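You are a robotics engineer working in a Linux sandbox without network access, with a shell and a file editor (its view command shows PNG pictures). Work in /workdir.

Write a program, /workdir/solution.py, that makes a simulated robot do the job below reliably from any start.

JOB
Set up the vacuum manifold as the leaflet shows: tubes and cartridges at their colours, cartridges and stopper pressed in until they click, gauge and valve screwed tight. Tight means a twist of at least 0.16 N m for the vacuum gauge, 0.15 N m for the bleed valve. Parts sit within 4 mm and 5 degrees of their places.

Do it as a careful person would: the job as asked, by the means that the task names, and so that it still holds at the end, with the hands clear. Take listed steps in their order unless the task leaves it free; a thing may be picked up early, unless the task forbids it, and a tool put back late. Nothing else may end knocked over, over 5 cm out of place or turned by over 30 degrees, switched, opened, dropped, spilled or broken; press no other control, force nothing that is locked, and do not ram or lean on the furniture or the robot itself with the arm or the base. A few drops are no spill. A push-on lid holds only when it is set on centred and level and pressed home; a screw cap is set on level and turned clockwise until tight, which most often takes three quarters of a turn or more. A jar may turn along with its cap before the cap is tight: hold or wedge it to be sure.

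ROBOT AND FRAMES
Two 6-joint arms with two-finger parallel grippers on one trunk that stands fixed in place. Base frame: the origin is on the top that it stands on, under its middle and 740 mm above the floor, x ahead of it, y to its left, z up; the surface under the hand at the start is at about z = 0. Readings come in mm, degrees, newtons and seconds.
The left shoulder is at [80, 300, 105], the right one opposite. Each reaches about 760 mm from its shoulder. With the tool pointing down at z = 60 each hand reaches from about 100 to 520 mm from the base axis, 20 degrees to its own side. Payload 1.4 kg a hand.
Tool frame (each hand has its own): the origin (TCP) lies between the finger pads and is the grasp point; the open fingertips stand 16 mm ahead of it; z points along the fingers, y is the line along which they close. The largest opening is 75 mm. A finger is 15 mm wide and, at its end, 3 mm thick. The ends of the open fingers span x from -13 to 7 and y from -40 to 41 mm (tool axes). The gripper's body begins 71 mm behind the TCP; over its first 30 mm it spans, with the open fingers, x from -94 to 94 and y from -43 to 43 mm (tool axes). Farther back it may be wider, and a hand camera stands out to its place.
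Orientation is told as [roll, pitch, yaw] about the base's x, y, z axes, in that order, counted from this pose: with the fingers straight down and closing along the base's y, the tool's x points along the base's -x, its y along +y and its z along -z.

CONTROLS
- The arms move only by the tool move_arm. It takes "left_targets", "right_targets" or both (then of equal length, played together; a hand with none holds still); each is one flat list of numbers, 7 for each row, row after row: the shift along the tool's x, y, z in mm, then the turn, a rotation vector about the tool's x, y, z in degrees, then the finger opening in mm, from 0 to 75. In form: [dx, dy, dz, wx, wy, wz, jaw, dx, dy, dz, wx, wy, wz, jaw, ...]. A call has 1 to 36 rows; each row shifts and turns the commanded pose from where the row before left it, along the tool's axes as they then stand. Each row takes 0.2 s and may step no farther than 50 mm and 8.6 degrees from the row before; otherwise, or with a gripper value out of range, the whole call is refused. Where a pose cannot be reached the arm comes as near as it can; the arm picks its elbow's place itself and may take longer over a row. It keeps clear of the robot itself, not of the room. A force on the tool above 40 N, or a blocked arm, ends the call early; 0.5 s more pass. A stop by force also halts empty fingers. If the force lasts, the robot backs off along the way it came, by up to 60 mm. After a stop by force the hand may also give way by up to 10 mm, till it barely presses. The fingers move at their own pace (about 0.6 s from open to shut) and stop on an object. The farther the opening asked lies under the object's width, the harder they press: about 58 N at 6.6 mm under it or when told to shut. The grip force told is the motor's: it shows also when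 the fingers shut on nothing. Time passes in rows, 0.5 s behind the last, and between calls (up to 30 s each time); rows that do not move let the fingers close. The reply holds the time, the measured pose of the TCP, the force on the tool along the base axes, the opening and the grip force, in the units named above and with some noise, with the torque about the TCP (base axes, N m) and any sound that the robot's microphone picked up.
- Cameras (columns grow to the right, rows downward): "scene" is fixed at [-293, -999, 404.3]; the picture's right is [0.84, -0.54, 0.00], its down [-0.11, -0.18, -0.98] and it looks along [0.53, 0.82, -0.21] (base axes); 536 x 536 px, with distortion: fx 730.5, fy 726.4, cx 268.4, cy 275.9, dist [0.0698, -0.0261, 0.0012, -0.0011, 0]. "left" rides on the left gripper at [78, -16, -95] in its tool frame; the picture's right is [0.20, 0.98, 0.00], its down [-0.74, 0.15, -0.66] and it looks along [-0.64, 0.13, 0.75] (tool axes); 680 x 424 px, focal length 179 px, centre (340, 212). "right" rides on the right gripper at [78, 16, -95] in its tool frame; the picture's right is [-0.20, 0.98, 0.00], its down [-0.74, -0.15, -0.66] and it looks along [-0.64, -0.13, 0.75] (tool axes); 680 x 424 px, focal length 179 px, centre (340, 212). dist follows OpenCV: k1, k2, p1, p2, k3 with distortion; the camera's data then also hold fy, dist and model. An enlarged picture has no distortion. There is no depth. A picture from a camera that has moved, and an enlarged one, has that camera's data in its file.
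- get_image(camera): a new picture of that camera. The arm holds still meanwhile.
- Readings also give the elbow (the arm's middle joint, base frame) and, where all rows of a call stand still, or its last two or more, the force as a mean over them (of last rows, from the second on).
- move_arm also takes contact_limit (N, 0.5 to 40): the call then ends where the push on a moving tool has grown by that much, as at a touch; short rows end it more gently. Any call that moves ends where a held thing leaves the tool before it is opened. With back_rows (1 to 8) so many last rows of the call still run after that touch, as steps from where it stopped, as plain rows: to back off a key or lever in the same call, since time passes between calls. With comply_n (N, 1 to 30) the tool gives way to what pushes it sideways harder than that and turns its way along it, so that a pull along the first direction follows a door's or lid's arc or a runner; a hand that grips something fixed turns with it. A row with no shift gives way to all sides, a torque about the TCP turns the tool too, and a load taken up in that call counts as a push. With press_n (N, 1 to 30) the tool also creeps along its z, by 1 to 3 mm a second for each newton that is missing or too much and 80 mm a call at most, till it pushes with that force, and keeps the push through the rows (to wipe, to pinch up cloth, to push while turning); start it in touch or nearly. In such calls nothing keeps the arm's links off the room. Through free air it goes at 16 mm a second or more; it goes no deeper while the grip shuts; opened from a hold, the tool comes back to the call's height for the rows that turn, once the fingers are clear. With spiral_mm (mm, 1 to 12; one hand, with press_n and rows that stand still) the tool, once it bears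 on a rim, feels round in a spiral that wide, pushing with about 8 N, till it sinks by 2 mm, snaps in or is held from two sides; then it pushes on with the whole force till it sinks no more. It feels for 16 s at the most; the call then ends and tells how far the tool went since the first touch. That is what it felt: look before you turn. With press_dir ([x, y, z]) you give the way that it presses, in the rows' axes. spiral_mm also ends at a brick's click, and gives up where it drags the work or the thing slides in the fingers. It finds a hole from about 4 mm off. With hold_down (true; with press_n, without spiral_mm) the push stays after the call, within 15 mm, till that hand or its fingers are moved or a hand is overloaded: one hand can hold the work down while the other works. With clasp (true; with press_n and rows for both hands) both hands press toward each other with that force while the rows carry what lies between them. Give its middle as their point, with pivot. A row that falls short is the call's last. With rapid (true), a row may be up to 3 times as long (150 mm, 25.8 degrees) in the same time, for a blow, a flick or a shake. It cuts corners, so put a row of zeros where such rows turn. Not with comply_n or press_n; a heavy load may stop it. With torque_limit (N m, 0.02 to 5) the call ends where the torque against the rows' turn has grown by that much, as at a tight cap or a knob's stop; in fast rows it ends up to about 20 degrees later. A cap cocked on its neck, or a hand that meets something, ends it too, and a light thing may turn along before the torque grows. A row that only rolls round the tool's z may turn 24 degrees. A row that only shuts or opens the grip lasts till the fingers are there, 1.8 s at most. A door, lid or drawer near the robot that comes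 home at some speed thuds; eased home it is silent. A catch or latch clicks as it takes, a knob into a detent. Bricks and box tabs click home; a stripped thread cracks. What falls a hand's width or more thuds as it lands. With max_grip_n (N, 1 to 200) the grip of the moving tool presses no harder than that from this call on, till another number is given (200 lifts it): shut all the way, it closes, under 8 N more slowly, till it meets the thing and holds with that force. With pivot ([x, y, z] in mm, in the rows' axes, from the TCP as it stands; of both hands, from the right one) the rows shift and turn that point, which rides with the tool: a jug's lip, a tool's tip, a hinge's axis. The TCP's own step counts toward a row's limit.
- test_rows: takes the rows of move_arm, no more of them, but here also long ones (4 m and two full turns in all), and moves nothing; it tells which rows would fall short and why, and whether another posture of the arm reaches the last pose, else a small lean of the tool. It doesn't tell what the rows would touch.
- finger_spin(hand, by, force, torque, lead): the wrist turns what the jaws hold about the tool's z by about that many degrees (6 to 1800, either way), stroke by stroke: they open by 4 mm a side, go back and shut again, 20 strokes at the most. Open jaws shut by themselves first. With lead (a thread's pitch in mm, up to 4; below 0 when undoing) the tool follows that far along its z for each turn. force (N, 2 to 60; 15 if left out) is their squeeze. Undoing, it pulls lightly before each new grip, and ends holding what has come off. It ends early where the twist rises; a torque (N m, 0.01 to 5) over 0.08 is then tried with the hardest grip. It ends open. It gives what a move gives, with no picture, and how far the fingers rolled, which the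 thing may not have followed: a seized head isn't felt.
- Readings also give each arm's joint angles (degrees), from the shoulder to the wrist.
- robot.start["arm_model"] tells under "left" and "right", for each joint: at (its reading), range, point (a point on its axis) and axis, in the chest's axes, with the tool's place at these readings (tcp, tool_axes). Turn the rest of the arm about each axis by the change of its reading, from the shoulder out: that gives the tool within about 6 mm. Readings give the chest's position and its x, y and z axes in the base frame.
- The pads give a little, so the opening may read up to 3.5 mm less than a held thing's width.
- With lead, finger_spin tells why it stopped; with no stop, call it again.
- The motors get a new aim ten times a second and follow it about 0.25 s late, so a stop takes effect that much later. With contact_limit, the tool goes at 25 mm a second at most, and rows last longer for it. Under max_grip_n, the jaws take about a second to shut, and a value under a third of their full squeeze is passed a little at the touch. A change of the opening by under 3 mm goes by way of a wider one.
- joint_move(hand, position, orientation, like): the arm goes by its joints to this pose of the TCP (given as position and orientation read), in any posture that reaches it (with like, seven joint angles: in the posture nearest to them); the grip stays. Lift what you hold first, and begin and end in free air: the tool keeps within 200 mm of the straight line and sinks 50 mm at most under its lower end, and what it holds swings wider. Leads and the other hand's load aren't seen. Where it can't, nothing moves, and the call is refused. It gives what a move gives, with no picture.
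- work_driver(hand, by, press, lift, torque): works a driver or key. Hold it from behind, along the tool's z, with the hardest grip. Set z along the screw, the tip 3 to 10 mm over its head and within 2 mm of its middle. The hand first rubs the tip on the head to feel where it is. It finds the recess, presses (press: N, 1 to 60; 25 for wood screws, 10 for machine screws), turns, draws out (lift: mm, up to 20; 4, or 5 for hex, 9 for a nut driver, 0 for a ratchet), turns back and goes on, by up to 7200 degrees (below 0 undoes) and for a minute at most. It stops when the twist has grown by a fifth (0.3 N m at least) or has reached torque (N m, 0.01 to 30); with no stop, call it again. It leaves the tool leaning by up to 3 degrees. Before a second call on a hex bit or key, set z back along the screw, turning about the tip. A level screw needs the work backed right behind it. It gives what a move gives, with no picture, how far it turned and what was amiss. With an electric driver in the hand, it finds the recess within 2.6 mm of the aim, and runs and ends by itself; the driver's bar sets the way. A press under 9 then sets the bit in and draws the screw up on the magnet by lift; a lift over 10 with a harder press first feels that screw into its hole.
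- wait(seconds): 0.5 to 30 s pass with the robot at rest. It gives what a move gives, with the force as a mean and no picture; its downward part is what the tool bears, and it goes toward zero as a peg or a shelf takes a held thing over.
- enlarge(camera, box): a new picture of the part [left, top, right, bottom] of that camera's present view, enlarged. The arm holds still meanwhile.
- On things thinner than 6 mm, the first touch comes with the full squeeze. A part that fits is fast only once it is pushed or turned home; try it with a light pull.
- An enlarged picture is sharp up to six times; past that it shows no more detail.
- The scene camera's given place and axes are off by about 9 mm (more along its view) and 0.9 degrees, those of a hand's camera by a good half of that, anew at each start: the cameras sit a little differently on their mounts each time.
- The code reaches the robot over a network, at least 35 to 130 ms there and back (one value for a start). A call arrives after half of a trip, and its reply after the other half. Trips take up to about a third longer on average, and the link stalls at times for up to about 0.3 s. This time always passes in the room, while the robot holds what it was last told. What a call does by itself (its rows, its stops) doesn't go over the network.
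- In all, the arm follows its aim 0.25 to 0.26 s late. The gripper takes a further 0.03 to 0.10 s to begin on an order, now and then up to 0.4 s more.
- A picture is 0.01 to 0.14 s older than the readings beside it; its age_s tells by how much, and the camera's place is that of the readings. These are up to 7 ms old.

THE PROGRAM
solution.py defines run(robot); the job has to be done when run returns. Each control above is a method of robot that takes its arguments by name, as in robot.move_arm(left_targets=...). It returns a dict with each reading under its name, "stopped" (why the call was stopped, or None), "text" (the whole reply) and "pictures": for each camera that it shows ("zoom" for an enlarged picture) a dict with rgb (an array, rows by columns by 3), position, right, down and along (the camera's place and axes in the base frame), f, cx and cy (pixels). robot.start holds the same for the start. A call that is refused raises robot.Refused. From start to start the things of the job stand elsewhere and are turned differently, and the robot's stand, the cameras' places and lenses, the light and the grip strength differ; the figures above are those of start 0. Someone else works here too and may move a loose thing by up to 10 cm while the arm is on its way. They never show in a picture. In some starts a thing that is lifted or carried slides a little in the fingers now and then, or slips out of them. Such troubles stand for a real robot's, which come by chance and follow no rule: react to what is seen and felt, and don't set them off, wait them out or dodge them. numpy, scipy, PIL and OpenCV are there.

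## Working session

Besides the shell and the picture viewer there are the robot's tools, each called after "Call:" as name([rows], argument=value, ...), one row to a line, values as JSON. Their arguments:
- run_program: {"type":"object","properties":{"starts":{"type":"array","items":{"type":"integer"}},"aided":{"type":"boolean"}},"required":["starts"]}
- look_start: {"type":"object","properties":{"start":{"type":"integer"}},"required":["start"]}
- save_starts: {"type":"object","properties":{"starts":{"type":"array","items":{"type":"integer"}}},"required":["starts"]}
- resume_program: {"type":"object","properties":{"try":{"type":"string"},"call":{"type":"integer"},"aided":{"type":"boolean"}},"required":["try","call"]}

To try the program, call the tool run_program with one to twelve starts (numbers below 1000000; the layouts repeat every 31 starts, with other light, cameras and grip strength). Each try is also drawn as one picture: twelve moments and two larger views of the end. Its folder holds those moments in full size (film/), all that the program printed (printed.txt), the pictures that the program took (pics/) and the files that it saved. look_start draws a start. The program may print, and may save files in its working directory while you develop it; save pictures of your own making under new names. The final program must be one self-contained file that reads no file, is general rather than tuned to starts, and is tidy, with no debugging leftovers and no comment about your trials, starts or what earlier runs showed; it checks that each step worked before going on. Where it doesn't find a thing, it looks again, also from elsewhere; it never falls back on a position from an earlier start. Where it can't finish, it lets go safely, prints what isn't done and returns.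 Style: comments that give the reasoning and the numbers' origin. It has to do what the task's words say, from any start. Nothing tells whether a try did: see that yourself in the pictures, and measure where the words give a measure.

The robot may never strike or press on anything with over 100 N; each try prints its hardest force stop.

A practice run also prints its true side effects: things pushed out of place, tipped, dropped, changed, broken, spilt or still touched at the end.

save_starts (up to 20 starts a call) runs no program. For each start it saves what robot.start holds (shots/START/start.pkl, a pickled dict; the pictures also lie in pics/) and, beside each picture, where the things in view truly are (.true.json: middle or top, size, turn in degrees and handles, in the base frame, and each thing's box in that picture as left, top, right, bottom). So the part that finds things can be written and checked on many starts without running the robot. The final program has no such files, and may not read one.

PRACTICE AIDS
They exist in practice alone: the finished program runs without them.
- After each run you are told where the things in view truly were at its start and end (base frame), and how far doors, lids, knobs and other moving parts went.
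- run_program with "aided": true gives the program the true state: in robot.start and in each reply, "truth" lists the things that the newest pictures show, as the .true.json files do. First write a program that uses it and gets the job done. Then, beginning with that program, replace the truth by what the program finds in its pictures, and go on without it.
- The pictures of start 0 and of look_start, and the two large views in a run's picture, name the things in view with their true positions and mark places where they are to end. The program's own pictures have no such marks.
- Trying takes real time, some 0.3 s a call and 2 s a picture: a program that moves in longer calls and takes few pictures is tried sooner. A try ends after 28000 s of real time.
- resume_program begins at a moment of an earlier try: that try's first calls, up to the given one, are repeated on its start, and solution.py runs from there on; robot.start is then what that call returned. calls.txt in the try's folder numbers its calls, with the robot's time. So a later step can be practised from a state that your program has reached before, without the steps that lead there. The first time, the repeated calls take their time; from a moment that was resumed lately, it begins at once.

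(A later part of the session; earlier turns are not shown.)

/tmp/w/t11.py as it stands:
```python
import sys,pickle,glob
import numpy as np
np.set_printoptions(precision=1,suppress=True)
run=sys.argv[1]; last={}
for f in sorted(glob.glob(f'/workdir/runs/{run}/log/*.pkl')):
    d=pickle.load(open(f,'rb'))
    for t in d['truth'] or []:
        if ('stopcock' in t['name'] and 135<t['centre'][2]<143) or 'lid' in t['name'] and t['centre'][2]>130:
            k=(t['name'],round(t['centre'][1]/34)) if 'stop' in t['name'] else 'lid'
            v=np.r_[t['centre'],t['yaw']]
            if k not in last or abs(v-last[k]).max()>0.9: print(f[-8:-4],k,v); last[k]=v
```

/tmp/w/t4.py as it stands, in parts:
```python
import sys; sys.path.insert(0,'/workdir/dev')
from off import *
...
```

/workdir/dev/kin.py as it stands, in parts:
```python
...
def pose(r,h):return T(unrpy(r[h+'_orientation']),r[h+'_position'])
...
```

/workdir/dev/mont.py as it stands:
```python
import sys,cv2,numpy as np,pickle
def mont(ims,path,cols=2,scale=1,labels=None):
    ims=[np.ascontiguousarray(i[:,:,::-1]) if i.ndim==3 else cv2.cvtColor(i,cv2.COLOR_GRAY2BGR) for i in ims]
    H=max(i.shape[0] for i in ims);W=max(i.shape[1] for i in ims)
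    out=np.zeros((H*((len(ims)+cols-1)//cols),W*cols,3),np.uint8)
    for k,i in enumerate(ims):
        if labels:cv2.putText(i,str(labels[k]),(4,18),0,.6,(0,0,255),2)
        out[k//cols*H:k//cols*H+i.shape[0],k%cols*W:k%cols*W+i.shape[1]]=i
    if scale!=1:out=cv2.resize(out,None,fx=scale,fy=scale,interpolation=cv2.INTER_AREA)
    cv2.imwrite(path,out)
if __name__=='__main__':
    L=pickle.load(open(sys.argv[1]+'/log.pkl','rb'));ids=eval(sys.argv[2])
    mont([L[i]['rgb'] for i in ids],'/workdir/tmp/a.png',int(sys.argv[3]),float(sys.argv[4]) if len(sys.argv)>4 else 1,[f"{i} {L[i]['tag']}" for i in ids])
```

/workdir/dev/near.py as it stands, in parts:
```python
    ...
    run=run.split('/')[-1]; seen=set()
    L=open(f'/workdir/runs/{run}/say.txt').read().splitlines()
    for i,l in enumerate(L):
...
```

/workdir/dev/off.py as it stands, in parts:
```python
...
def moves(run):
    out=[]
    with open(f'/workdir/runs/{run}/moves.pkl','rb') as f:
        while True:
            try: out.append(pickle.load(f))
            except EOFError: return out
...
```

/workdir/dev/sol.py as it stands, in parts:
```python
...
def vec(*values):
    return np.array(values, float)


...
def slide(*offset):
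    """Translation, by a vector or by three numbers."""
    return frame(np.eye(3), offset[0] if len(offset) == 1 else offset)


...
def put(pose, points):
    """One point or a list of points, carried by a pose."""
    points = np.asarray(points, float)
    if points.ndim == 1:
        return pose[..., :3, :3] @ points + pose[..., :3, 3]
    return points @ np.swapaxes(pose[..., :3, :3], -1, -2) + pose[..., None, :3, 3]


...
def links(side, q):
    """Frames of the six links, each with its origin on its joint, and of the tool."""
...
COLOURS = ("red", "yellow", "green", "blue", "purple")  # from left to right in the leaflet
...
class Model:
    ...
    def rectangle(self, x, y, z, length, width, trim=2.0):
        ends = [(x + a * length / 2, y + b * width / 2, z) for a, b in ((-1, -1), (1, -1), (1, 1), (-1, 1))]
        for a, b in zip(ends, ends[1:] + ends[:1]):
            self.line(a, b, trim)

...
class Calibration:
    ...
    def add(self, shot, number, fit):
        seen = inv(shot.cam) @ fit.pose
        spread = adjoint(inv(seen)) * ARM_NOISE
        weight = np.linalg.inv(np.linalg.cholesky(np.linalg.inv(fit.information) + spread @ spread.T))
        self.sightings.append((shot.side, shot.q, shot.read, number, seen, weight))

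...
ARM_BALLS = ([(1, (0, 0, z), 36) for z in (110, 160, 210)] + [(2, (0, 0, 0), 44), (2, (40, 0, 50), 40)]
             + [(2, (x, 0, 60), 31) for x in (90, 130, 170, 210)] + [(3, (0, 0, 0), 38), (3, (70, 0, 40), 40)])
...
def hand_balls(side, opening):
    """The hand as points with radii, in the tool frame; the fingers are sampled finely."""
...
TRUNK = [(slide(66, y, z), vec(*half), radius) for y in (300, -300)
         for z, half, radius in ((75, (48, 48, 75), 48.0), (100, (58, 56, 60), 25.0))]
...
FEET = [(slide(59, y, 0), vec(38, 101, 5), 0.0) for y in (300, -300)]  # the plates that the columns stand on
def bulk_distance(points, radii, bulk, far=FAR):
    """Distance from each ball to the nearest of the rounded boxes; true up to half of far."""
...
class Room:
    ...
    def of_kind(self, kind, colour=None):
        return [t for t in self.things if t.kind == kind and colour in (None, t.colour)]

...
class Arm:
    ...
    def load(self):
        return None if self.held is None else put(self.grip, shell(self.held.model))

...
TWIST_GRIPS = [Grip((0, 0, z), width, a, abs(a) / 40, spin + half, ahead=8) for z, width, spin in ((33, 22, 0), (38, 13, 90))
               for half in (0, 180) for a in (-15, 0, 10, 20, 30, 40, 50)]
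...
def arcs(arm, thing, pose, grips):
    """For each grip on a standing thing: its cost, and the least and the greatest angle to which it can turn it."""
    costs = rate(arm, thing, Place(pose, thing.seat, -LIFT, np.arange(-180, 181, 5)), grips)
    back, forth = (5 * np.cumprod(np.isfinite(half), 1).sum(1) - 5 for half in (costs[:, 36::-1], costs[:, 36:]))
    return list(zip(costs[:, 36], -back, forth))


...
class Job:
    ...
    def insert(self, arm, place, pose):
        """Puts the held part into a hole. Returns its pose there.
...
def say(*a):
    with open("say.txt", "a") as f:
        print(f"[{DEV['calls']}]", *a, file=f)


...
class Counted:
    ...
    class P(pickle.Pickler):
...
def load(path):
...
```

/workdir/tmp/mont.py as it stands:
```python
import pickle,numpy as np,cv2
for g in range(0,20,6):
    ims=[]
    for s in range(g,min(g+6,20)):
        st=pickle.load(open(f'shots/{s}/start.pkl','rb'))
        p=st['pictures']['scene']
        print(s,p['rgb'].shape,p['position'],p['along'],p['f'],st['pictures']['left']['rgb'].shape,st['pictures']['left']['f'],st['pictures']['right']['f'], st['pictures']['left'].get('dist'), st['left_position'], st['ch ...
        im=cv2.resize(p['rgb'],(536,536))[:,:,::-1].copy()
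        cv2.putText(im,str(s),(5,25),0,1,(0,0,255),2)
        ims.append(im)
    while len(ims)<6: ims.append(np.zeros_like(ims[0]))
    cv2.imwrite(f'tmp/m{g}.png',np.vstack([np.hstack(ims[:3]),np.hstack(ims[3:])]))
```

View /tmp/w/m.png

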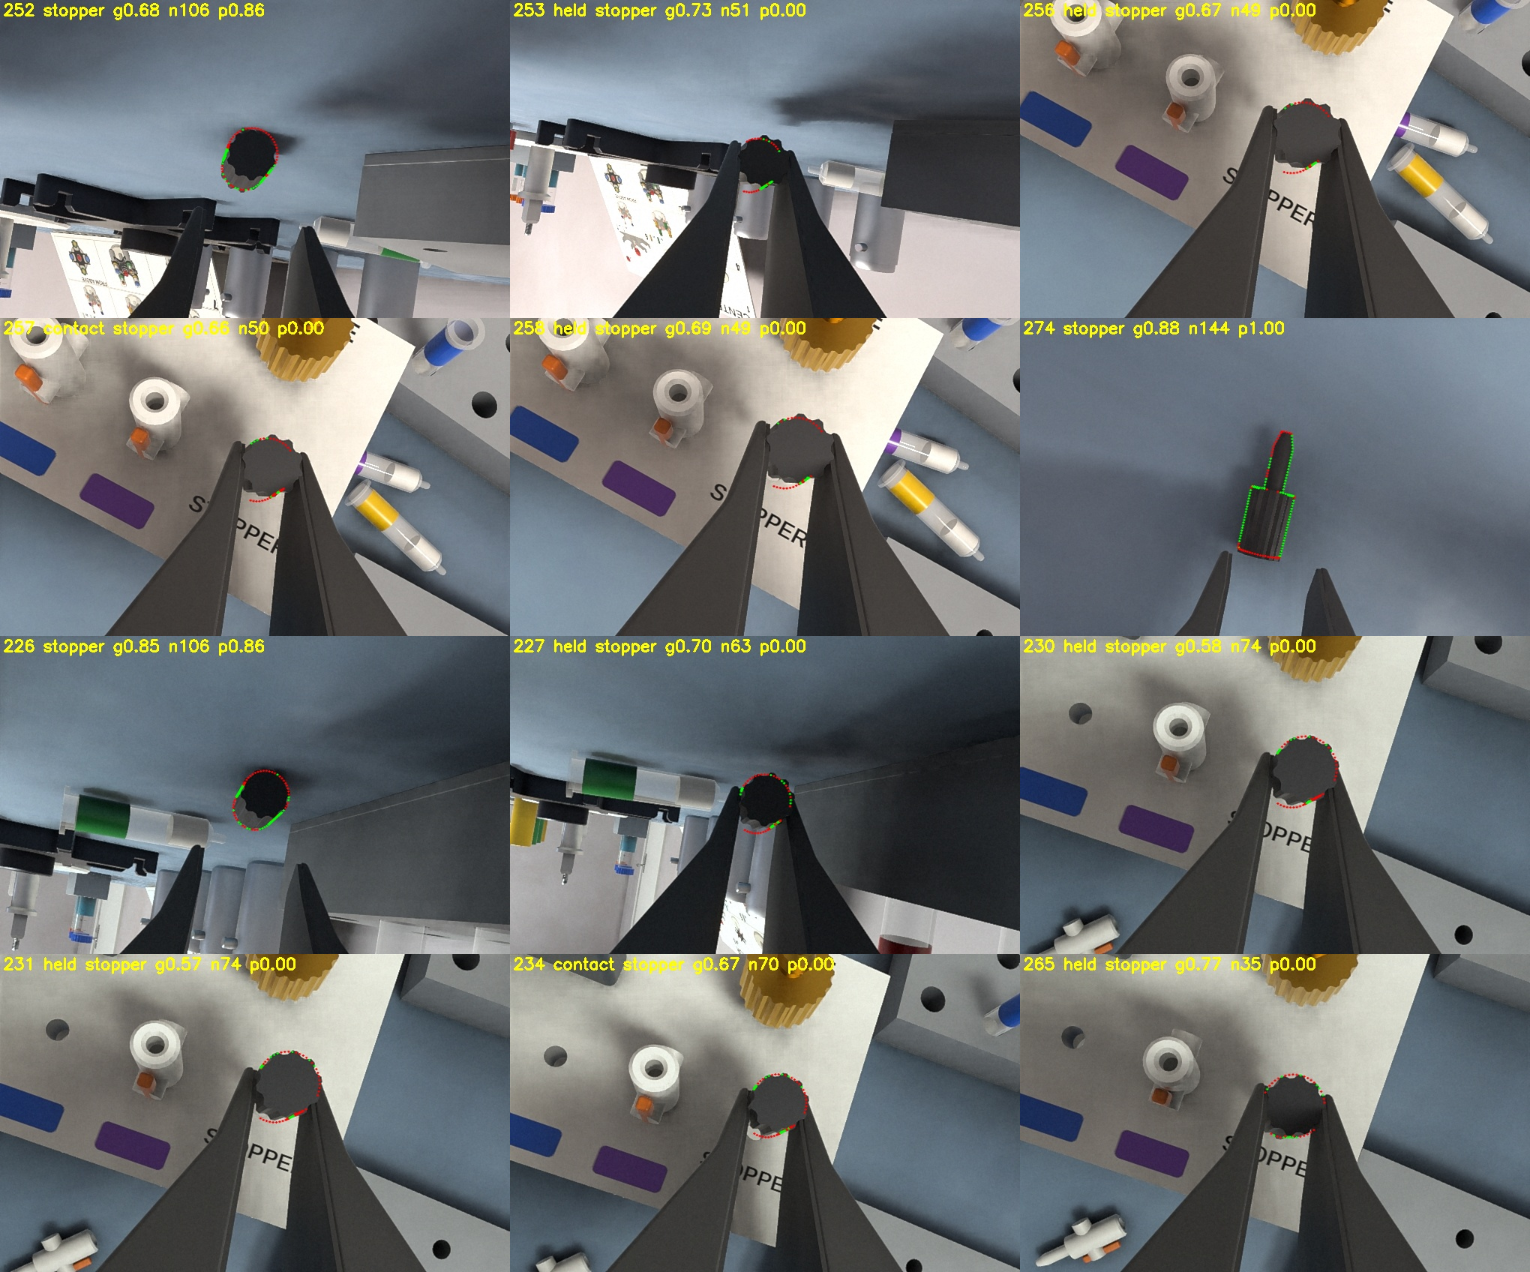

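```bash
cd /workdir; cat > /tmp/w/t23.py <<'EOF'
import sys,re,glob,collections
tab=collections.defaultdict(list)
for f in sorted(sum([glob.glob(f'/workdir/runs/{p}*/say.txt') for p in sys.argv[1:]],[])):
    cur=None
    for l in open(f):
        m=re.match(r'\[(\d+)\] plan (?:\w+ )?(\w+) [\d.]+ hops (\d) (\w+) slant (\S+)',l)
        if m: cur=[m.group(2),int(m.group(3)),float(m.group(5)),0,0,0]
        elif cur and 'BLOCKED' in l: cur[3]+=1
        elif cur and 'wiggled' in l: cur[4]+=1
        elif cur and 'aim changed' in l: cur[5]+=1
        elif cur and 'CHECKPOINT' in l:
            if cur[5]: tab[cur[0],'final' if cur[1]==1 else 'stop',round(cur[2])].append(f"{cur[3]}{'w'*(cur[4]>0)}")
            cur=None
for k in sorted(tab): print(k,' '.join(tab[k]))
EOF
python3 /tmp/w/t23.py 031; grep -h "out of reach" runs/031_start*/say.txt | grep -v TROUBLE | cut -c1-12,90-420
```

```text
('cartridge', 'final', -50) 0 0 0
('cartridge', 'final', -42) 0 0 0 0 0 0 0 0 0 0 0 0 0 0
('cartridge', 'final', 38) 0 0 0 0 0 0 0 0 0 0 0 0 0 0 0 0 0 0
('cartridge', 'final', 45) 0
('cartridge', 'final', 52) 0
('cartridge', 'final', 62) 0 0
('gauge', 'final', 22) 0
('gauge', 'final', 30) 0 0 1w 0 0 0
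('gauge', 'final', 38) 1w
('gauge', 'stop', -42) 0
('stopcock', 'final', -50) 0 0 0
('stopcock', 'final', -42) 0 0 0 0 0 0 0 0 0 0 0 0 0 0 0 0 0 0 0 0 0 0 0 0 0 0 0 0 0 0 0 0
('stopcock', 'final', 22) 0 0
('stopcock', 'final', 62) 2w 0 0
('stopcock', 'stop', -42) 0 0
('stopper', 'final', -42) 8w 0 0 8w 0 0 0
('stopper', 'final', 62) 0 0 0
('tube', 'final', 30) 0 0 0 0 0 0 0 0 0
('tube', 'final', 38) 0 0w 0w 0 0 0 0 0 0 0
('tube', 'final', 45) 0 0 0w 0 0 0 0 0w 0 0 0 0 0 0 0 0 0 0
('tube', 'final', 52) 0 0w 0w 0w 0 0 0w 0
('valve', 'final', 22) 0 0 1w 0
('valve', 'final', 30) 0 0 0 1w
('valve', 'final', 38) 0
('valve', 'stop', -42) 0 0
[768]    [110.4  0.5] w 31.0 right hand out of reach, approached as far as the arm can: row 1 (row 1: the arm would meet the robot's body; short by 4.0 mm and 1.0 degrees)
[549]    [841] w 31.0 left hand out of reach, approached as far as the arm can: row 9 (row 9: the arm would meet the robot's body; short by 15.0 mm and 3.0 degrees)
[550]    [84 ] w 31.0 left hand out of reach, approached as far as the arm can: row 1 (row 1: the arm would meet the robot's body; short by 6.0 mm and 1.0 degrees)
[551]    [84.7] w 31.0 left hand out of reach, approached as far as the arm can: row 1 (row 1: the arm would meet the robot's body; short by 7.0 mm and 2.0 degrees)
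[903]    [13-0.2] w 31.0 left hand out of reach, approached as far as the arm can: row 12 (row 12: the arm would meet the robot's body; short by 16.0 mm and 0.0 degrees)
[904]    [132 -0.2] w 31.0 left hand out of reach, approached as far as the arm can: row 1 (row 1: the arm would meet the robot's body; short by 8.0 mm and 0.0 degrees)
[905]    [132 -0.2] w 31.0 left hand out of reach, approached as far as the arm can: row 1 (row 1: the arm would meet the robot's body; short by 8.0 mm and 0.0 degrees)
[940]    [13 0.3] w 28.4 left hand out of reach, approached as far as the arm can: row 1 (row 1: the arm would meet the robot's body; short by 4.0 mm and 0.0 degrees)
[773]    [121] w 31.1 right hand out of reach, approached as far as the arm can: row 28 (row 28: the arm would meet the robot's body; short by 4.0 mm and 1.0 degrees)
[774]    [12 0. ] w 31.1 right hand out of reach, approached as far as the arm can: row 1 (row 1: the arm would meet the robot's body; short by 3.0 mm and 1.0 degrees)
[777]    [120.5] w 31.1 right hand out of reach, approached as far as the arm can: row 1 (row 1: the arm would meet the robot's body; short by 5.0 mm and 1.0 degrees)
[780]    [12w 30.2 left hand out of reach, approached as far as the arm can: row 13 (row 13: the arm would meet the robot's body; short by 7.0 mm and 1.0 degrees)
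[786]    [120.7] w 30.2 left hand out of reach, approached as far as the arm can: row 1 (row 1: the arm would meet the robot's body; short by 3.0 mm and 0.0 degrees)
[791]    [120.  -0.1] w 32.1 right hand out of reach, approached as far as the arm can: row 2 (row 2: the arm would meet the robot's body; short by 5.0 mm and 0.0 degrees)
```

```bash
cd /workdir; for r in 031_start{0,1,2,3,5,8,9,11}; do echo == $r; grep -B4 "TROUBLE.*does not show" runs/$r/say.txt | grep "fit\|TROUBLE" | cut -c1-110; done
```

```text
== 031_start0
[1151]   fit 396 yellow cartridge g0.03 n278 p0.00 [533.6  30.9   7.8]
[1151] TROUBLE the yellow cartridge does not show at its place
== 031_start1
[988]   fit 278 lid g0.95 n355 p0.00 [328.  109.8 115. ]
[989]   fit 279 stopcock g0.47 n130 p0.28 [307.4  93.8 119.8]
[989] TROUBLE the stopcock does not show at its place
== 031_start2
[981]   fit 299 green cartridge g0.05 n255 p0.00 [ 451.6 -419.9    7.9]
[981] TROUBLE the green cartridge does not show at its place
== 031_start3
[948]   fit 279 lid g0.99 n95 p0.00 [331.3 206.5 115. ]
[949]   fit 280 stopcock g0.78 n83 p0.00 [312.4 155.1 113.8]
[949] TROUBLE the stopcock does not show at its place
[959]   fit 288 lid g0.96 n181 p0.00 [331.7 207.4 115. ]
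[960]   fit 289 stopcock g0.92 n13 p0.00 [313.1 292.  115.4]
[960] TROUBLE the stopcock does not show at its place
[1042]   fit 312 lid g1.00 n254 p0.00 [331.5 207.1 114.7]
[1043]   fit 313 yellow cartridge g0.34 n214 p0.00 [313.1 258.2 154.1]
[1043] TROUBLE the yellow cartridge does not show where it was left
[1094]   fit 326 lid g0.99 n333 p0.00 [332.6 207.8 115.1]
[1095]   fit 327 red cartridge g0.39 n161 p0.00 [313.2 292.6 154.2]
[1095] TROUBLE the red cartridge does not show where it was left
== 031_start5
[750]   fit 296 lid g0.89 n379 p0.00 [312.  -89.9 114.8]
[751]   fit 297 stopper g0.55 n75 p1.00 [ 292.  -174.5  114. ]
[751] TROUBLE the stopper does not show where it was left
== 031_start8
[506]   fit 179 stopcock g0.19 n182 p0.00 [164.3  46.3   7.1]
[506] TROUBLE the stopcock does not show at its place
[1028]   fit 312 red cartridge g0.69 n223 p0.17 [ 163.7 -232.2    6.9]
[1028] TROUBLE the red cartridge does not show at its place
== 031_start9
[929]   fit 283 lid g0.88 n381 p0.00 [338.5 207.8 112.3]
[930]   fit 284 stopcock g0.54 n171 p0.92 [320.1 293.1 110.8]
[930] TROUBLE the stopcock does not show at its place
== 031_start11
[570]   fit 201 stopcock g0.11 n199 p0.00 [333.7 508.1   7. ]
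[570] TROUBLE the stopcock does not show at its place
[1049]   fit 348 lid g0.96 n356 p0.00 [328.3  -1.8 115.3]
[1050]   fit 349 stopper g0.28 n135 p0.72 [299.  -84.3 116.6]
[1050] TROUBLE the stopper does not show at its place
[1056]   fit 353 lid g0.90 n83 p0.00 [328.5  -2.7 113. ]
[1057]   fit 354 stopcock g0.00 n0 p0.00 [312.   49.7 114.1]
[1057] TROUBLE the stopcock does not show at its place
```

```bash
cd /workdir; cat /tmp/w/t4.py | head -30; python3 - <<'EOF'
import sys; sys.path.insert(0,'/workdir/dev')
from off import *
import glob,re
def gaps(side,read,w):
    pts,r=hand_balls(side,w); P=put(read,pts)
    out=[]
    for name,b in zip(('Lc','Lb','Rc','Rb','mast','f1','f2'),TRUNK+FEET):
        d=bulk_distance(P,r,[b],200); k=d.argmin(); out.append((d[k].round(1),name,pts[k].round().tolist(),P[k].round().tolist()))
    return sorted(out)[:1]
for run in sorted(glob.glob('/workdir/runs/03[1]_*'))+sorted(glob.glob('/workdir/runs/02[678]_*')):
    calls={int(re.match(r'\[(\d+)',l).group(1)) for l in open(run+'/say.txt') if "robot's body" in l}
    for m in moves(run.split('/')[-1]):
        if m['call'] in calls: print(run[-11:],m['call'],m['side'],m['q'].round(),m['read'][:3,3].round(),gaps(m['side'],m['read'],m['width']))
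EOF
```

```text
import sys; sys.path.insert(0,'/workdir/dev')
from off import *
import re,os
for path in sorted(glob.glob('/workdir/runs/02*/say.txt')):
    run=path.split('/')[-2]
    ev=[(int(re.match(r'\[(\d+)\]',l)[1]),re.search(r'would meet ([^;]*);',l)[1]) for l in open(path) if 'would meet' in l]
    if not ev: continue
    M=moves(run); last=-99
    for n,what in ev:
        if n-last<8: last=n; continue
        last=n
        m=[m for m in M if m['call']==n][0]; o=[x for x in M if x['call']<n and x['side']!=m['side']][-1]
        print(run,n,what,m['side'],'q',m['q'].round(0),'cmdq',inverse(m['side'],m['command']).round(0),'tool',m['read'][:3,3].round(0),'other',o['q'].round(0))
/031_start0 768 -1 [100. -16. 145.  62. 117. -79.] [ 150. -154.   53.] [(np.float64(40.9), 'f2', [-96.0, 34.0, -38.0], [47.0, -190.0, 45.0])]
/031_start1 549 1 [ 57. -45. 156.  23.  98.   8.] [197. 121.  60.] [(np.float64(20.7), 'Lb', [81.0, -16.0, -106.0], [93.0, 204.0, 75.0])]
/031_start1 550 1 [ 57. -45. 156.  23.  98.   8.] [196. 121.  58.] [(np.float64(20.4), 'Lb', [81.0, -16.0, -106.0], [92.0, 205.0, 74.0])]
/031_start1 551 1 [ 57. -44. 157.  22.  98.   8.] [196. 120.  58.] [(np.float64(20.3), 'Lb', [81.0, -16.0, -106.0], [93.0, 205.0, 73.0])]
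/031_start1 903 1 [ 59. -46. 157.  23.  98.   6.] [191. 117.  63.] [(np.float64(18.0), 'Lb', [81.0, -16.0, -106.0], [91.0, 207.0, 75.0])]
/031_start1 904 1 [ 59. -46. 157.  23.  98.   6.] [191. 117.  63.] [(np.float64(18.1), 'Lb', [81.0, -16.0, -106.0], [92.0, 207.0, 75.0])]
/031_start1 905 1 [ 59. -46. 157.  23.  98.   6.] [191. 117.  63.] [(np.float64(18.1), 'Lb', [81.0, -16.0, -106.0], [92.0, 207.0, 75.0])]
/031_start1 940 1 [ 54. -28. 152.  20.  92.   4.] [203. 109.  32.] [(np.float64(29.9), 'Lb', [81.0, -16.0, -106.0], [107.0, 196.0, 71.0])]
/031_start9 773 -1 [ 60. -35. 142.  68.  80. -58.] [ 125. -201.   59.] [(np.float64(4.7), 'Rb', [-5.0, 29.0, -88.0], [107.0, -225.0, 147.0])]
/031_start9 774 -1 [ 60. -35. 143.  68.  79. -58.] [ 122. -202.   58.] [(np.float64(4.0), 'Rb', [-5.0, 29.0, -88.0], [106.0, -226.0, 147.0])]
/031_start9 777 -1 [ 60. -35. 143.  68.  79. -58.] [ 122. -202.   58.] [(np.float64(3.7), 'Rb', [-5.0, 29.0, -88.0], [105.0, -226.0, 147.0])]
/031_start9 780 1 [-40. -39. 146.  58.  59. -52.] [202. 348.  59.] [(np.float64(0.2), 'Lb', [81.0, -16.0, -106.0], [79.0, 375.0, 105.0])]
/031_start9 786 1 [-40. -38. 153.  52.  59. -54.] [198. 344.  28.] [(np.float64(-0.2), 'Lb', [81.0, -16.0, -106.0], [76.0, 375.0, 75.0])]
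/031_start9 791 -1 [ 65. -32. 143.  66.  80. -56.] [ 116. -194.   53.] [(np.float64(13.6), 'Rb', [-5.0, 29.0, -88.0], [101.0, -215.0, 142.0])]
027_start16 846 1 [ -5. -46. 149.  60. 110.  36.] [174. 344.  54.] [(np.float64(-16.5), 'Lb', [81.0, -16.0, -106.0], [107.0, 243.0, 113.0])]
/027_start4 2751 -1 [-61. -37. 154.  57.  64.  91.] [ 222. -357.   56.] [(np.float64(7.1), 'Rb', [-56.0, -29.0, -88.0], [127.0, -369.0, 107.0])]
/027_start6 1425 -1 [ 46. -20. 152.  67. 111. -50.] [ 163. -324.   38.] [(np.float64(-12.4), 'Rb', [-30.0, 29.0, -69.0], [127.0, -270.0, 86.0])]
/027_start6 1426 -1 [ 57. -21. 149.  70. 112. -53.] [ 175. -297.   52.] [(np.float64(-8.1), 'Rb', [-30.0, 29.0, -69.0], [127.0, -254.0, 100.0])]
/027_start6 1427 -1 [ 57. -21. 149.  70. 112. -53.] [ 175. -296.   52.] [(np.float64(-8.1), 'Rb', [-30.0, 29.0, -69.0], [127.0, -253.0, 100.0])]
/027_start6 1428 -1 [ 57. -21. 149.  70. 112. -53.] [ 175. -296.   52.] [(np.float64(-8.1), 'Rb', [-30.0, 29.0, -69.0], [127.0, -253.0, 100.0])]
028_start14 567 1 [ 39. -37. 151.  55.  94.  28.] [142. 220.  25.] [(np.float64(-1.4), 'Lb', [81.0, -16.0, -106.0], [42.0, 226.0, 115.0])]
028_start14 651 1 [-52. -19. 149.  60.  81.  36.] [152. 335.  19.] [(np.float64(-6.3), 'Lb', [7.0, 37.0, -52.0], [115.0, 341.0, 71.0])]
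028_start14 652 1 [-52. -19. 149.  60.  81.  36.] [152. 335.  19.] [(np.float64(-6.2), 'Lb', [7.0, 37.0, -52.0], [115.0, 341.0, 71.0])]
028_start14 856 1 [-51. -19. 149.  60.  81.  36.] [153. 335.  19.] [(np.float64(-5.8), 'Lb', [7.0, 37.0, -52.0], [115.0, 342.0, 70.0])]
028_start14 857 1 [-52. -19. 148.  61.  81.  35.] [152. 334.  22.] [(np.float64(-6.6), 'Lb', [7.0, 37.0, -52.0], [114.0, 341.0, 74.0])]
```

```bash
cd /workdir; for r in 031_start3 031_start9 031_start2; do echo == $r; python3 /tmp/w/t11.py $r | tail -22 | cut -c1-100 | tr '\n' ';' | sed "s/('stopcock', //g; s/140\. //g"; echo; grep "REVIEW stopcock\|plan .* cartridge.*hops 1\|twist\|CHECKPOINT cocks" runs/$r/say.txt | cut -c1-100 | tail -24; done
```

```text
== 031_start3
0267 7) [309. 228. -91.];0267 9) [309. 296. -90.];0267 6) [309. 194. -89.];0269 lid [327. 211. 138. -91.];0269 8) [309. 262. -90.];0269 7) [309. 228. -92.];0269 9) [309. 295. -90.];0269 6) [308. 194. -90.];0269 5) [308. 160. -91.];0270 lid [327. 211. 138. -90.];0270 5) [308. 160. -90.];0271 9) [309. 296. -90.];0271 6) [309. 194. -90.];0278 lid [328. 210. 138. -90.];0278 8) [309. 261. -90.];0278 9) [309. 295. -90.];0278 6) [309. 193. -89.];0278 5) [309. 159. -90.];0312 8) [309. 261. -86.];0326 8) [309. 261. -85.];0326 7) [309. 227. -91.];0326 9) [309. 295. -89.];
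[503] twist -110 left 40 22 -115 15 1.7
[544] twist -127 left 40 22 -115 10 3.4
[558] twist -12 left 30 13 -90 35 0.4
[618] twist -38 left 30 13 -110 15 1.2
[678] twist -47 left 40 13 -110 10 2.9
[749] twist 90 left 20 22 -85 40 5.5
[764] twist 47 left 30 13 -40 85 0.7
[946] CHECKPOINT cocks
[954] REVIEW stopcock [ 51.7 -19.   -0.9] 0.4 0.2
[956] REVIEW stopcock [-16.2 -19.2  -0.5] 0.3 1.5
[958] REVIEW stopcock [-50.2 -19.   -0.7] 0.4 -1.0
[965] REVIEW stopcock [-84.9 -19.1  -0.6] 0.1 -0.0
[967] REVIEW stopcock [ 17.  -18.8  -1.1] 0.2 -0.3
[967] plan blue cartridge 0.9 hops 1 left slant 37.5 w 20.8 29.8 first 0.5
[1015] plan yellow cartridge 8.4 hops 1 left slant -42 w 15.5 24.5 first 0.5
[1068] plan red cartridge 8.4 hops 1 left slant -42 w 15.5 24.5 first 0.5
[1121] plan purple cartridge 8.3 hops 1 left slant -42 w 15.5 24.5 first 0.5
== 031_start9
0206 7) [309. 227. -82.];0210 7) [309. 227. -89.];0219 lid [327. 210. 138. -90.];0219 5) [308. 159.  28.];0223 lid [328. 210. 138. -90.];0223 7) [309. 226. -88.];0223 5) [309. 158. -90.];0227 lid [328. 209. 138. -90.];0227 5) [309. 158. -89.];0234 9) [309. 294. -40.];0238 9) [309. 295. -90.];0257 6) [309. 193.  30.];0261 6) [309. 192. -88.];0270 8) [309. 260.  20.];0273 lid [328. 210. 138. -90.];0273 8) [309. 260. -72.];0277 8) [310. 260. -90.];0306 6) [309. 192. -89.];0317 lid [328. 209. 138. -90.];0317 7) [309. 226. -86.];0326 8) [309. 260. -89.];0335 5) [309. 159. -90.];
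[601] twist -130 left 40 22 -120 10 3.2
[615] twist -11 left 30 13 -90 35 0.4
[674] twist -118 left 50 22 -120 5 2.1
[688] twist -3 left 30 13 -95 30 0.4
[729] twist -51 left 50 13 -110 5 1.6
[837] twist -120 left 20 22 -115 10 4.4
[895] twist -110 left 20 22 -90 5 4.6
[909] twist -16 left 30 13 -85 35 0.4
[923] CHECKPOINT cocks
[926] REVIEW stopcock [-16.5 -19.5  -1.3] 0.1 -1.7
[928] REVIEW stopcock [ 51.4 -18.7  -1.9] 0.1 -0.2
[935] REVIEW stopcock [-84.8 -18.6  -0.5] 0.2 0.9
[937] REVIEW stopcock [-51.  -19.2  -0.4] 0.3 0.4
[939] REVIEW stopcock [ 16.7 -19.4  -0.5] 0.3 -0.5
[939] plan red cartridge 1.0 hops 1 left slant 37.5 w 20.8 29.8 first 0.5
[967] plan blue cartridge 0.9 hops 1 left slant 37.5 w 20.8 29.8 first 0.5
[1014] plan green cartridge 15.1 hops 1 left slant 62 w 15.5 24.5 first 0.6
[1062] plan yellow cartridge 16.0 hops 1 left slant 62 w 15.5 24.5 first 0.5
[1107] plan purple cartridge 8.0 hops 1 left slant -42 w 15.5 24.5 first 0.5
[1143] REVIEW stopcock [-16.9 -19.5  -0.5] 0.1 -3.6
[1145] REVIEW stopcock [ 51.  -18.5  -1.7] 0.2 0.7
[1147] REVIEW stopcock [-85.2 -19.   -0.9] 0.3 0.6
[1157] REVIEW stopcock [-50.8 -19.5  -0.4] 0.1 -0.7
[1159] REVIEW stopcock [ 16.7 -19.6  -0.2] 0.2 -1.7
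== 031_start2
0150 lid [327.  11. 153. -90.];0151 lid [326.   9. 138. -90.];0164 lid [327.   9. 138. -91.];0172 lid [328.   9. 138. -90.];0183 -1) [309. -42.  -9.];0187 -1) [309. -42. -90.];0194 2) [309.  60.  19.];0198 2) [309.  60. -88.];0207 1) [309.  26.   4.];0211 1) [309.  26. -90.];0222 0) [309.  -8.  -9.];0226 0) [309.  -8. -92.];0235 3) [309.  94. -10.];0239 3) [310.  94. -93.];0243 3) [309.  94. -90.];0297 2) [309.  60. -87.];0297 1) [310.  26. -90.];0314 1) [309.  26. -89.];
[535] twist -81 right 30 13 -100 30 0.4
[578] twist -109 right 30 13 -105 0 1.9
[639] twist -94 right 30 13 -100 20 0.4
[703] twist -81 right 30 13 -90 30 0.4
[763] twist -80 right 40 13 -80 15 0.8
[777] twist 3 left 30 13 -100 25 0.4
[840] CHECKPOINT cocks
[844] REVIEW stopcock [ 50.7 -19.4  -0.2] 0.2 -0.2
[846] REVIEW stopcock [-50.9 -19.3  -0.5] 0.1 -2.1
[848] REVIEW stopcock [-17.  -19.9   0.4] 0.1 -0.1
[850] REVIEW stopcock [ 16.7 -19.5   0.1] 0.1 1.8
[852] REVIEW stopcock [-84.4 -19.2  -0.7] 0.2 0.4
[852] plan red cartridge 0.9 hops 1 right slant 37.5 w 20.8 29.8 first 0.5
[880] plan blue cartridge 0.9 hops 1 right slant 37.5 w 20.8 29.8 first 0.5
[907] plan purple cartridge 0.9 hops 1 right slant 37.5 w 20.8 29.8 first 0.5
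[953] plan yellow cartridge 7.8 hops 1 right slant -42 w 15.5 24.5 first 0.5
[1010] plan green cartridge 8.5 hops 1 left slant -42 w 15.5 24.5 first 0.5
[1051] REVIEW stopcock [ 50.4 -19.4  -0.3] 0.1 0.2
[1053] REVIEW stopcock [-50.9 -19.4  -0.4] 0.1 -3.4
[1055] REVIEW stopcock [-17.2 -19.9   0.6] 0.3 -0.4
[1057] REVIEW stopcock [ 16.4 -19.5   0.2] 0.2 2.3
[1061] REVIEW stopcock [-84.8 -19.3  -0.5] 0.3 0.0
```

```bash
cd /workdir; cat > /tmp/w/t24.py <<'EOF'
import sys; sys.path.insert(0,'/workdir/dev')
from off import *
import re
for run in sys.argv[1:]:
    M={m['call']:m for m in moves(run)}; L=open(f'/workdir/runs/{run}/say.txt').read().split('\n')
    truth={}
    for f in sorted(glob.glob(f'/workdir/runs/{run}/log/*.pkl'))[-200:]:
        truth[int(f[-8:-4])]=[(t['centre'][1],t['yaw']) for t in pickle.load(open(f,'rb'))['truth'] or [] if t['name']=='stopcock' and t['centre'][2]>130]
    cur=None
    for l in L:
        m=re.match(r'\[(\d+)\] plan (\w+) cartridge [\d.]+ hops 1 (\w+) slant (\S+)',l)
        if m: cur=dict(name=m[2],arm=m[3],slant=m[4],push=[])
        elif cur and (m:=re.match(r'\[(\d+)\] +fit (\d+) aim lid',l)): cur['pic']=int(m[2])
        elif cur and (m:=re.match(r'\[(\d+)\] +push',l)): cur['push'].append(int(m[1]))
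        elif cur and cur['push'] and (m:=re.match(r'\[(\d+)\] +fit (\d+) \w+ cartridge',l)):
            a=cur['push'][0]-1; b=cur['push'][-1]
            R0=M[a]['read'][:3,:3]
            tw=[np.degrees(Rotation.from_matrix(M[k]['read'][:3,:3]@R0.T).as_rotvec())[2].round(1).item() for k in range(a+1,b+3) if k in M]
            k=COLOURS.index(cur['name']); t0,t1=sorted(truth[cur['pic']])[::-1],sorted(truth[int(m[2])])[::-1]
            d=[round(y1-y0,1) for (p,y0) in t0 for (q,y1) in t1 if abs(p-q)<5]
            print(run,cur['name'],cur['arm'],cur['slant'],tw,'dyaw',d); cur=None
EOF
python3 /tmp/w/t24.py 031_start3 031_start9 031_start2 031_start5 031_start1 031_start0
```

```text
Traceback (most recent call last):
  File "/tmp/w/t24.py", line 19, in <module>
    k=COLOURS.index(cur['name']); t0,t1=sorted(truth[cur['pic']])[::-1],sorted(truth[int(m[2])])[::-1]
                                               ~~~~~^^^^^^^^^^^^
KeyError: 300
```

```bash
cd /workdir; sed -i 's/\[-200:\]/[150:]/' /tmp/w/t24.py; python3 /tmp/w/t24.py 031_start3 031_start9 031_start2 031_start5 031_start1 031_start0; grep -n "def stopcock_model" -A22 src/c_parts.py; grep -n "def cartridge_model" -A16 src/c_parts.py
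```

```text
031_start3 blue left 37.5 [-0.2, 0.1, -0.0, 0.1] dyaw [0.0, 0.0, 0.0, 0.0, 0.0]
031_start3 yellow left -42 [0.2, 0.1, 0.4, 0.1] dyaw [0.0, 4.0, 0.0, 0.0, 0.0]
031_start3 red left -42 [-0.5, -0.5, -0.5, -0.2] dyaw [1.0, 1.0, 1.0, 0.0, 0.0]
031_start3 purple left -42 [0.2, 0.2, 0.3, 0.3, 0.5] dyaw [0.0, 0.0, 0.0, 0.0, 0.0]
031_start9 red left 37.5 [0.1, 0.0, -0.0, -0.0] dyaw [0.0, 0.0, 0.0, 0.0, 0.0]
031_start9 blue left 37.5 [-0.1, -0.1, -0.1, 0.1] dyaw [0.0, 0.0, 0.0, -1.0, 0.0]
031_start9 green left 62 [0.4, 0.2, -0.0, 0.0, 0.2] dyaw [0.0, 0.0, 2.0, 0.0, 0.0]
031_start9 yellow left 62 [-0.5, -0.4, -0.5, -0.2, -0.2] dyaw [0.0, 1.0, 0.0, 0.0, 0.0]
031_start9 purple left -42 [0.1, 0.1, 0.3, 0.1] dyaw [0.0, 0.0, 0.0, 0.0, -1.0]
031_start2 red right 37.5 [0.2, 0.2, 0.2, 0.2] dyaw [0.0, 0.0, 0.0, 0.0, 0.0]
031_start2 blue right 37.5 [0.4, 0.3, 0.4, 0.3] dyaw [0.0, 0.0, 0.0, 0.0, 0.0]
031_start2 purple right 37.5 [-0.1, -0.0, -0.1, -0.1] dyaw [0.0, 0.0, 0.0, 0.0, 0.0]
031_start2 yellow right -42 [0.0, 0.0, 0.0, 0.1] dyaw [0.0, 1.0, 0.0, 0.0, 0.0]
031_start2 green left -42 [0.1, 0.0, 0.4, 0.1] dyaw [0.0, 0.0, 1.0, 0.0, 0.0]
031_start5 red right 37.5 [0.4, 0.6, 0.5, 0.6] dyaw [0.0, 0.0, 0.0, 0.0, 0.0]
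031_start5 blue right 37.5 [0.4, 0.5, 0.3, 0.4] dyaw [0.0, 0.0, 0.0, 0.0, 0.0]
031_start5 yellow left -42 [-0.2, -0.2, -0.2, -0.2, -0.3] dyaw [0.0, 0.0, 0.0, 0.0, 0.0]
031_start5 green left -42 [0.4, 0.3, 0.4, 0.4] dyaw [0.0, 0.0, 0.0, 0.0, 0.0]
031_start5 purple right -42 [0.1, -0.0, 0.0, 0.1, 0.1] dyaw [0.0, 0.0, 0.0, 0.0, 0.0]
031_start1 red right 52.5 [0.3, 0.0, 0.1, 0.3] dyaw [2.0, 0.0, 0.0, 0.0, 0.0]
031_start1 blue right 37.5 [-0.1, -0.0, -0.1, -0.1] dyaw [0.0, 0.0, 0.0, 0.0, 0.0]
031_start1 purple right 37.5 [-0.3, -0.3, -0.5, -0.4] dyaw [0.0, 0.0, 0.0, 0.0, 0.0]
031_start1 yellow left -42 [-0.1, -0.0, 0.0, -0.0, 0.0] dyaw [0.0, -1.0, -1.0, 0.0, 0.0]
031_start1 green right -50 [-0.4, -0.4, -0.3, -0.4, -0.1] dyaw [0.0, 0.0, 1.0, 0.0, 0.0]
031_start0 red left 45.0 [0.2, 0.2, 0.4, 0.2] dyaw [0.0, 0.0, 0.0, 0.0, 0.0]
031_start0 purple left 37.5 [0.0, 0.1, 0.3, 0.2] dyaw [0.0, 0.0, 0.0, 1.0]
031_start0 blue left 37.5 [-0.0, -0.1, -0.1, 0.0] dyaw [0.0, 0.0, 0.0, 1.0, 0.0]
031_start0 green left -50 [-0.2, -0.3, -0.1, -0.2, -0.5] dyaw [0.0, 0.0, -1.0, 0.0, 0.0]
031_start0 yellow left -42 [0.1, 0.1, 0.1, -0.1] dyaw [0.0, -1.0, 1.0, 0.0, 0.0]
120:def stopcock_model():
121-    """The lever is on the -y end of the cross barrel."""
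122-    m = Model(0.9)
123-    m.cone(0, 4.7, 1.7, 3.2, rims=(1, 0))
124-    m.cone(4.7, 19, 3.2, rims=(0, 1), paint="white")
125-    m.cone(19, 48, 6.52, rims=(1, 0), paint="white")
126-    m.cone(48, 49, 6.52, 5.5, rims=(0, 1))
127-    m.gap = 0.5
128-    m.ring(EYE, 49, 2.3)  # the dark socket shows best of all
129-    m.gap = 0.9
130-    m.cone(-11, 11, 4.5, place=slide(0, 0, 30) @ turn(X, -90))
131-    m.box((-1.3, -11, 22.5), (1.3, -7.2, 42), edges=False)
132-    m.spots(LEVER, (0, 0, 0), "orange", 1)
133-    return slim(m, 49, [(6.5, 90, roll) for roll in (-10, 10, 170, 190)], ("white", 30, 480), (0.005, 0.007))
134-
135-
136-def stopper_model():
137-    m = Model(0.9, layer="dark")
138-    m.cone(0, 4.7, 1.7, 3.2, rims=(1, 0))
139-    m.cone(4.7, 19, 3.2, rims=(0, 0), paint="black")
140-    m.cone(19, 40, 7.4, paint="black")
141-    m.spots(corners((-4, -4, 40), (4, 4, 40)), Z, "black", 1)
142-    return slim(m, 40, [(7.4, 90, 0)], ("black", 26, 460), (0.0, 0.03))
107:def cartridge_model(colour):
108-    m = Model(1.0)
109-    m.cone(0, 1.5, 1.5, 2.1, rims=(1, 0))
110-    m.cone(1.5, 8, 2.1, rims=(0, 0))
111-    m.cone(8, 11, 4.8, 7.75, rims=(1, 0))
112-    m.cone(11, 28, 7.75, rims=(0, 0), paint="white")
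113-    m.cone(28, 48, 7.75, rims=(0, 0))
114-    m.cone(48, 70, 7.85, paint=colour)
115-    m.cone(70, 74, 7.75, rims=(0, 0))
116-    m.cone(74, 76, 10.4, rims=(1, 1))
117-    return slim(m, 76, [(7.3, 87.6, 0)], (colour, 59, 340))
118-
119-
120-def stopcock_model():
121-    """The lever is on the -y end of the cross barrel."""
122-    m = Model(0.9)
123-    m.cone(0, 4.7, 1.7, 3.2, rims=(1, 0))
```

```bash
cd /workdir; cat > /tmp/w/t25.py <<'EOF'
import sys; sys.path.insert(0,'/workdir/dev')
from off import *
import re
for run in ('031_start9','031_start2','031_start5'):
    job=load(f'/workdir/runs/{run}/end.pkl')[0]
    for t in job.room.of_kind('stopcock'):
        o=[(round(float(c),1),a.name[0],g.slant,g.width,int(l),int(m)) for a in job.arms for g,(c,l,m) in zip(TWIST_GRIPS,arcs(a,t,t.pose,TWIST_GRIPS)) if np.isfinite(c)]
        print(run,t.pose[1,3].round(),sorted(o)[:3])
im=np.full((2,330,700,3),255,'u1'); bad=[]
for run in sorted(glob.glob('/workdir/runs/03[1]_*'))+sorted(glob.glob('/workdir/runs/02[5678]_*')):
    calls={int(re.match(r'\[(\d+)',l).group(1)) for l in open(run+'/say.txt') if "robot's body" in l}
    for m in moves(run.split('/')[-1]):
        pts,r=hand_balls(m['side'],m['width']) if 0 else (None,None)
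        if m['read'][0,3]>300: continue
        pts,r=hand_balls(m['side'],m['width']); F=links(m['side'],m['q'])
        P=np.vstack([put(m['read'],pts)]+[put(F[k],c) for k,c,_ in ARM_BALLS[5:]]); r=np.r_[r,[x for _,_,x in ARM_BALLS[5:]]]
        P[:,1]*=m['side']; 
        if m['call'] in calls: bad.append((P,r,run[-8:])); continue
        for p,rr in zip(P,r):
            if p[0]<200 and p[2]-rr<160: cv2.circle(im[0],(int(p[1]*1.4),int(280-p[0]*1.4)),max(1,int(rr*1.4)),(200,200,200),-1)
            if p[0]-rr<90 and p[1]<380: cv2.circle(im[1],(int(p[1]*1.4),int(329-p[2]*1.2)),max(1,int(rr*1.3)),(200,200,200),-1)
for P,r,n in bad:
    col={'_start0':(0,0,255),'_start1':(255,0,0),'_start9':(0,160,0)}.get(n[-7:],(200,0,200))
    for p,rr in zip(P,r):
        if p[0]<200 and p[2]-rr<160: cv2.circle(im[0],(int(p[1]*1.4),int(280-p[0]*1.4)),max(1,int(rr*1.4)),col,1)
        if p[0]-rr<90 and p[1]<380: cv2.circle(im[1],(int(p[1]*1.4),int(329-p[2]*1.2)),max(1,int(rr*1.3)),col,1)
cv2.rectangle(im[0],(int(244*1.4),int(280-124*1.4)),(int(356*1.4),int(280-8*1.4)),(0,0,0),1); cv2.circle(im[0],(0,294),87,(0,0,0),1)
cv2.imwrite('/tmp/w/m.png',cv2.resize(np.vstack(im),None,fx=1.4,fy=1.4))
EOF
python3 /tmp/w/t25.py
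```

```text
031_start9 226.0 []
031_start9 158.0 []
031_start9 294.0 []
031_start9 260.0 []
031_start9 192.0 []
031_start2 -41.0 []
031_start2 60.0 []
031_start2 26.0 []
031_start2 -7.0 []
031_start2 94.0 []
031_start5 -5.0 []
031_start5 -73.0 []
031_start5 -107.0 []
031_start5 -39.0 []
031_start5 -140.0 []
```

View /tmp/w/m.png

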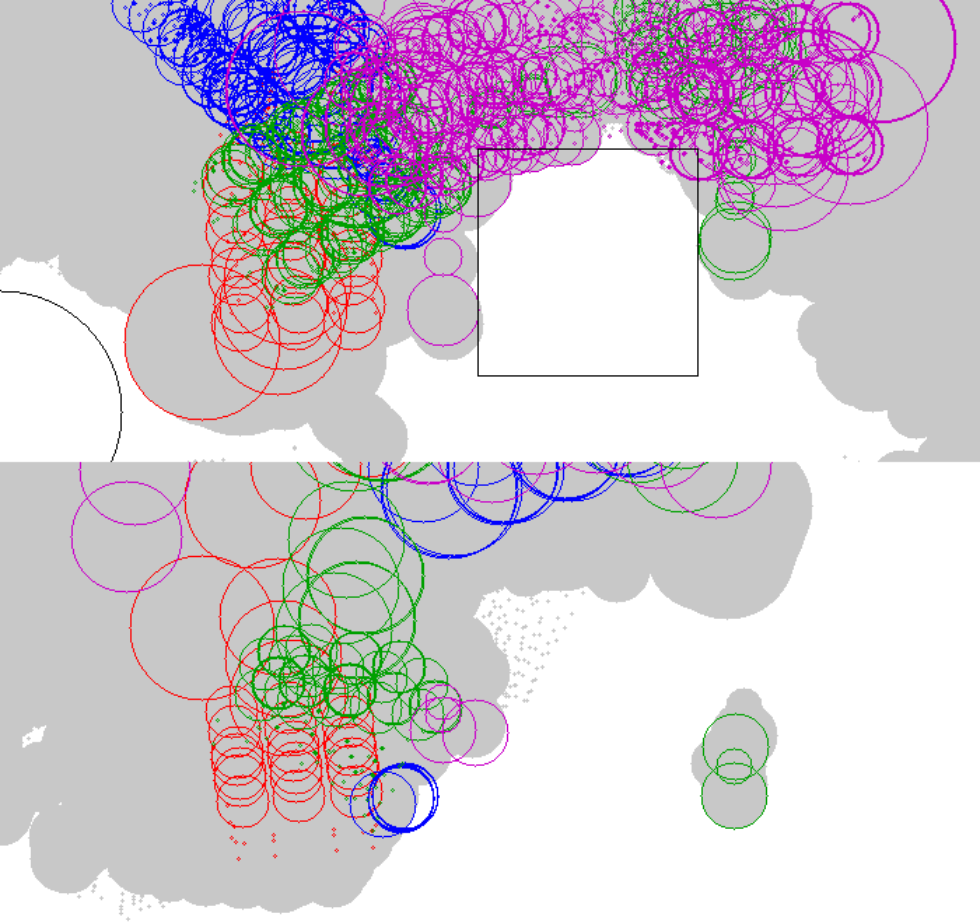

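```bash
cd /workdir; cat > /tmp/w/t26.py <<'EOF'
import sys; sys.path.insert(0,'/workdir/dev')
from off import *
import re
good,bad=[],[]
for run in sorted(glob.glob('/workdir/runs/03[1]_*'))+sorted(glob.glob('/workdir/runs/02[5678]_*')):
    calls={int(re.match(r'\[(\d+)',l).group(1)) for l in open(run+'/say.txt') if "robot's body" in l}
    for m in moves(run.split('/')[-1]):
        if m['read'][0,3]>260: continue
        pts,r=hand_balls(m['side'],m['width'])
        P=put(m['read'],pts); P[:,1]=abs(P[:,1])
        near=any(abs(m['call']-c)<9 for c in calls)
        if m['call'] in calls: bad.append((P,r,run[-10:],m['call']))
        elif not near: good.append((P,r,run[-10:],m['call']))
def d(S,b): return np.array([bulk_distance(P,r,[b],200).min() for P,r,_,_ in S])
for name,b in (('base',(slide(59,300,30),vec(38,101,30),0.)),('b',(slide(66,300,100),vec(58,56,60),25.)),('b2',(slide(66,300,110),vec(48,48,50),0.)),('mast',(slide(-10,0,300),vec(62,62,300),62.))):
    g=d(good,b); o=np.argsort(g); seen=set(); out=[]
    for k in o[:200]:
        key=(good[k][2],good[k][3]//15)
        if key not in seen: seen.add(key); out.append(round(float(g[k])))
    print(name,'accepted',out[:22]); print('    refused',[(x[2][-3:],round(float(v))) for x,v in zip(bad,d(bad,b))])
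EOF
python3 /tmp/w/t26.py
```

```text
base accepted [-7, -3, 5, 6, 8, 8, 9, 10, 10, 10, 11, 12, 12, 12, 13, 15, 15, 16, 16, 18, 18, 19]
    refused [('rt0', 7), ('rt1', -4), ('rt1', -5), ('rt1', -6), ('rt1', -4), ('rt1', -4), ('rt1', -4), ('rt1', -4), ('rt9', 3), ('rt9', 2), ('rt9', 2), ('rt9', 26), ('rt9', -4), ('rt9', 0), ('rt4', 200), ('rt4', 200), ('t16', 35), ('rt4', 11), ('rt6', 7), ('rt6', 5), ('rt6', 4), ('rt6', 4), ('t14', 26), ('t14', 16), ('t14', 16), ('t14', 17), ('t14', 17)]
b accepted [-12, -6, -4, -4, -3, -1, -1, 1, 1, 1, 1, 2, 2, 2, 3, 3, 3, 4, 4, 5, 6, 6]
    refused [('rt0', 47), ('rt1', 21), ('rt1', 20), ('rt1', 20), ('rt1', 18), ('rt1', 18), ('rt1', 18), ('rt1', 30), ('rt9', 5), ('rt9', 4), ('rt9', 4), ('rt9', 0), ('rt9', 0), ('rt9', 14), ('rt4', 200), ('rt4', 200), ('t16', -17), ('rt4', 7), ('rt6', -12), ('rt6', -8), ('rt6', -8), ('rt6', -8), ('t14', -1), ('t14', -6), ('t14', -6), ('t14', -6), ('t14', -7)]
b2 accepted [-4, -4, 1, 3, 4, 5, 5, 6, 6, 6, 6, 6, 6, 7, 7, 7, 7, 8, 9, 9, 9, 9]
    refused [('rt0', 55), ('rt1', 29), ('rt1', 28), ('rt1', 28), ('rt1', 26), ('rt1', 26), ('rt1', 26), ('rt1', 37), ('rt9', 12), ('rt9', 11), ('rt9', 11), ('rt9', 8), ('rt9', 8), ('rt9', 21), ('rt4', 200), ('rt4', 200), ('t16', -10), ('rt4', 10), ('rt6', -5), ('rt6', -3), ('rt6', -3), ('rt6', -3), ('t14', 7), ('t14', -3), ('t14', -3), ('t14', -2), ('t14', -3)]
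mast accepted [8, 8, 9, 11, 11, 14, 16, 17, 17, 20, 21, 23, 23, 24, 25, 25, 25, 26, 26, 27, 27, 27]
    refused [('rt0', 53), ('rt1', 127), ('rt1', 126), ('rt1', 126), ('rt1', 122), ('rt1', 122), ('rt1', 122), ('rt1', 127), ('rt9', 93), ('rt9', 92), ('rt9', 92), ('rt9', 200), ('rt9', 200), ('rt9', 82), ('rt4', 43), ('rt4', 43), ('t16', 200), ('rt4', 200), ('rt6', 200), ('rt6', 140), ('rt6', 139), ('rt6', 139), ('t14', 167), ('t14', 200), ('t14', 200), ('t14', 200), ('t14', 200)]
```

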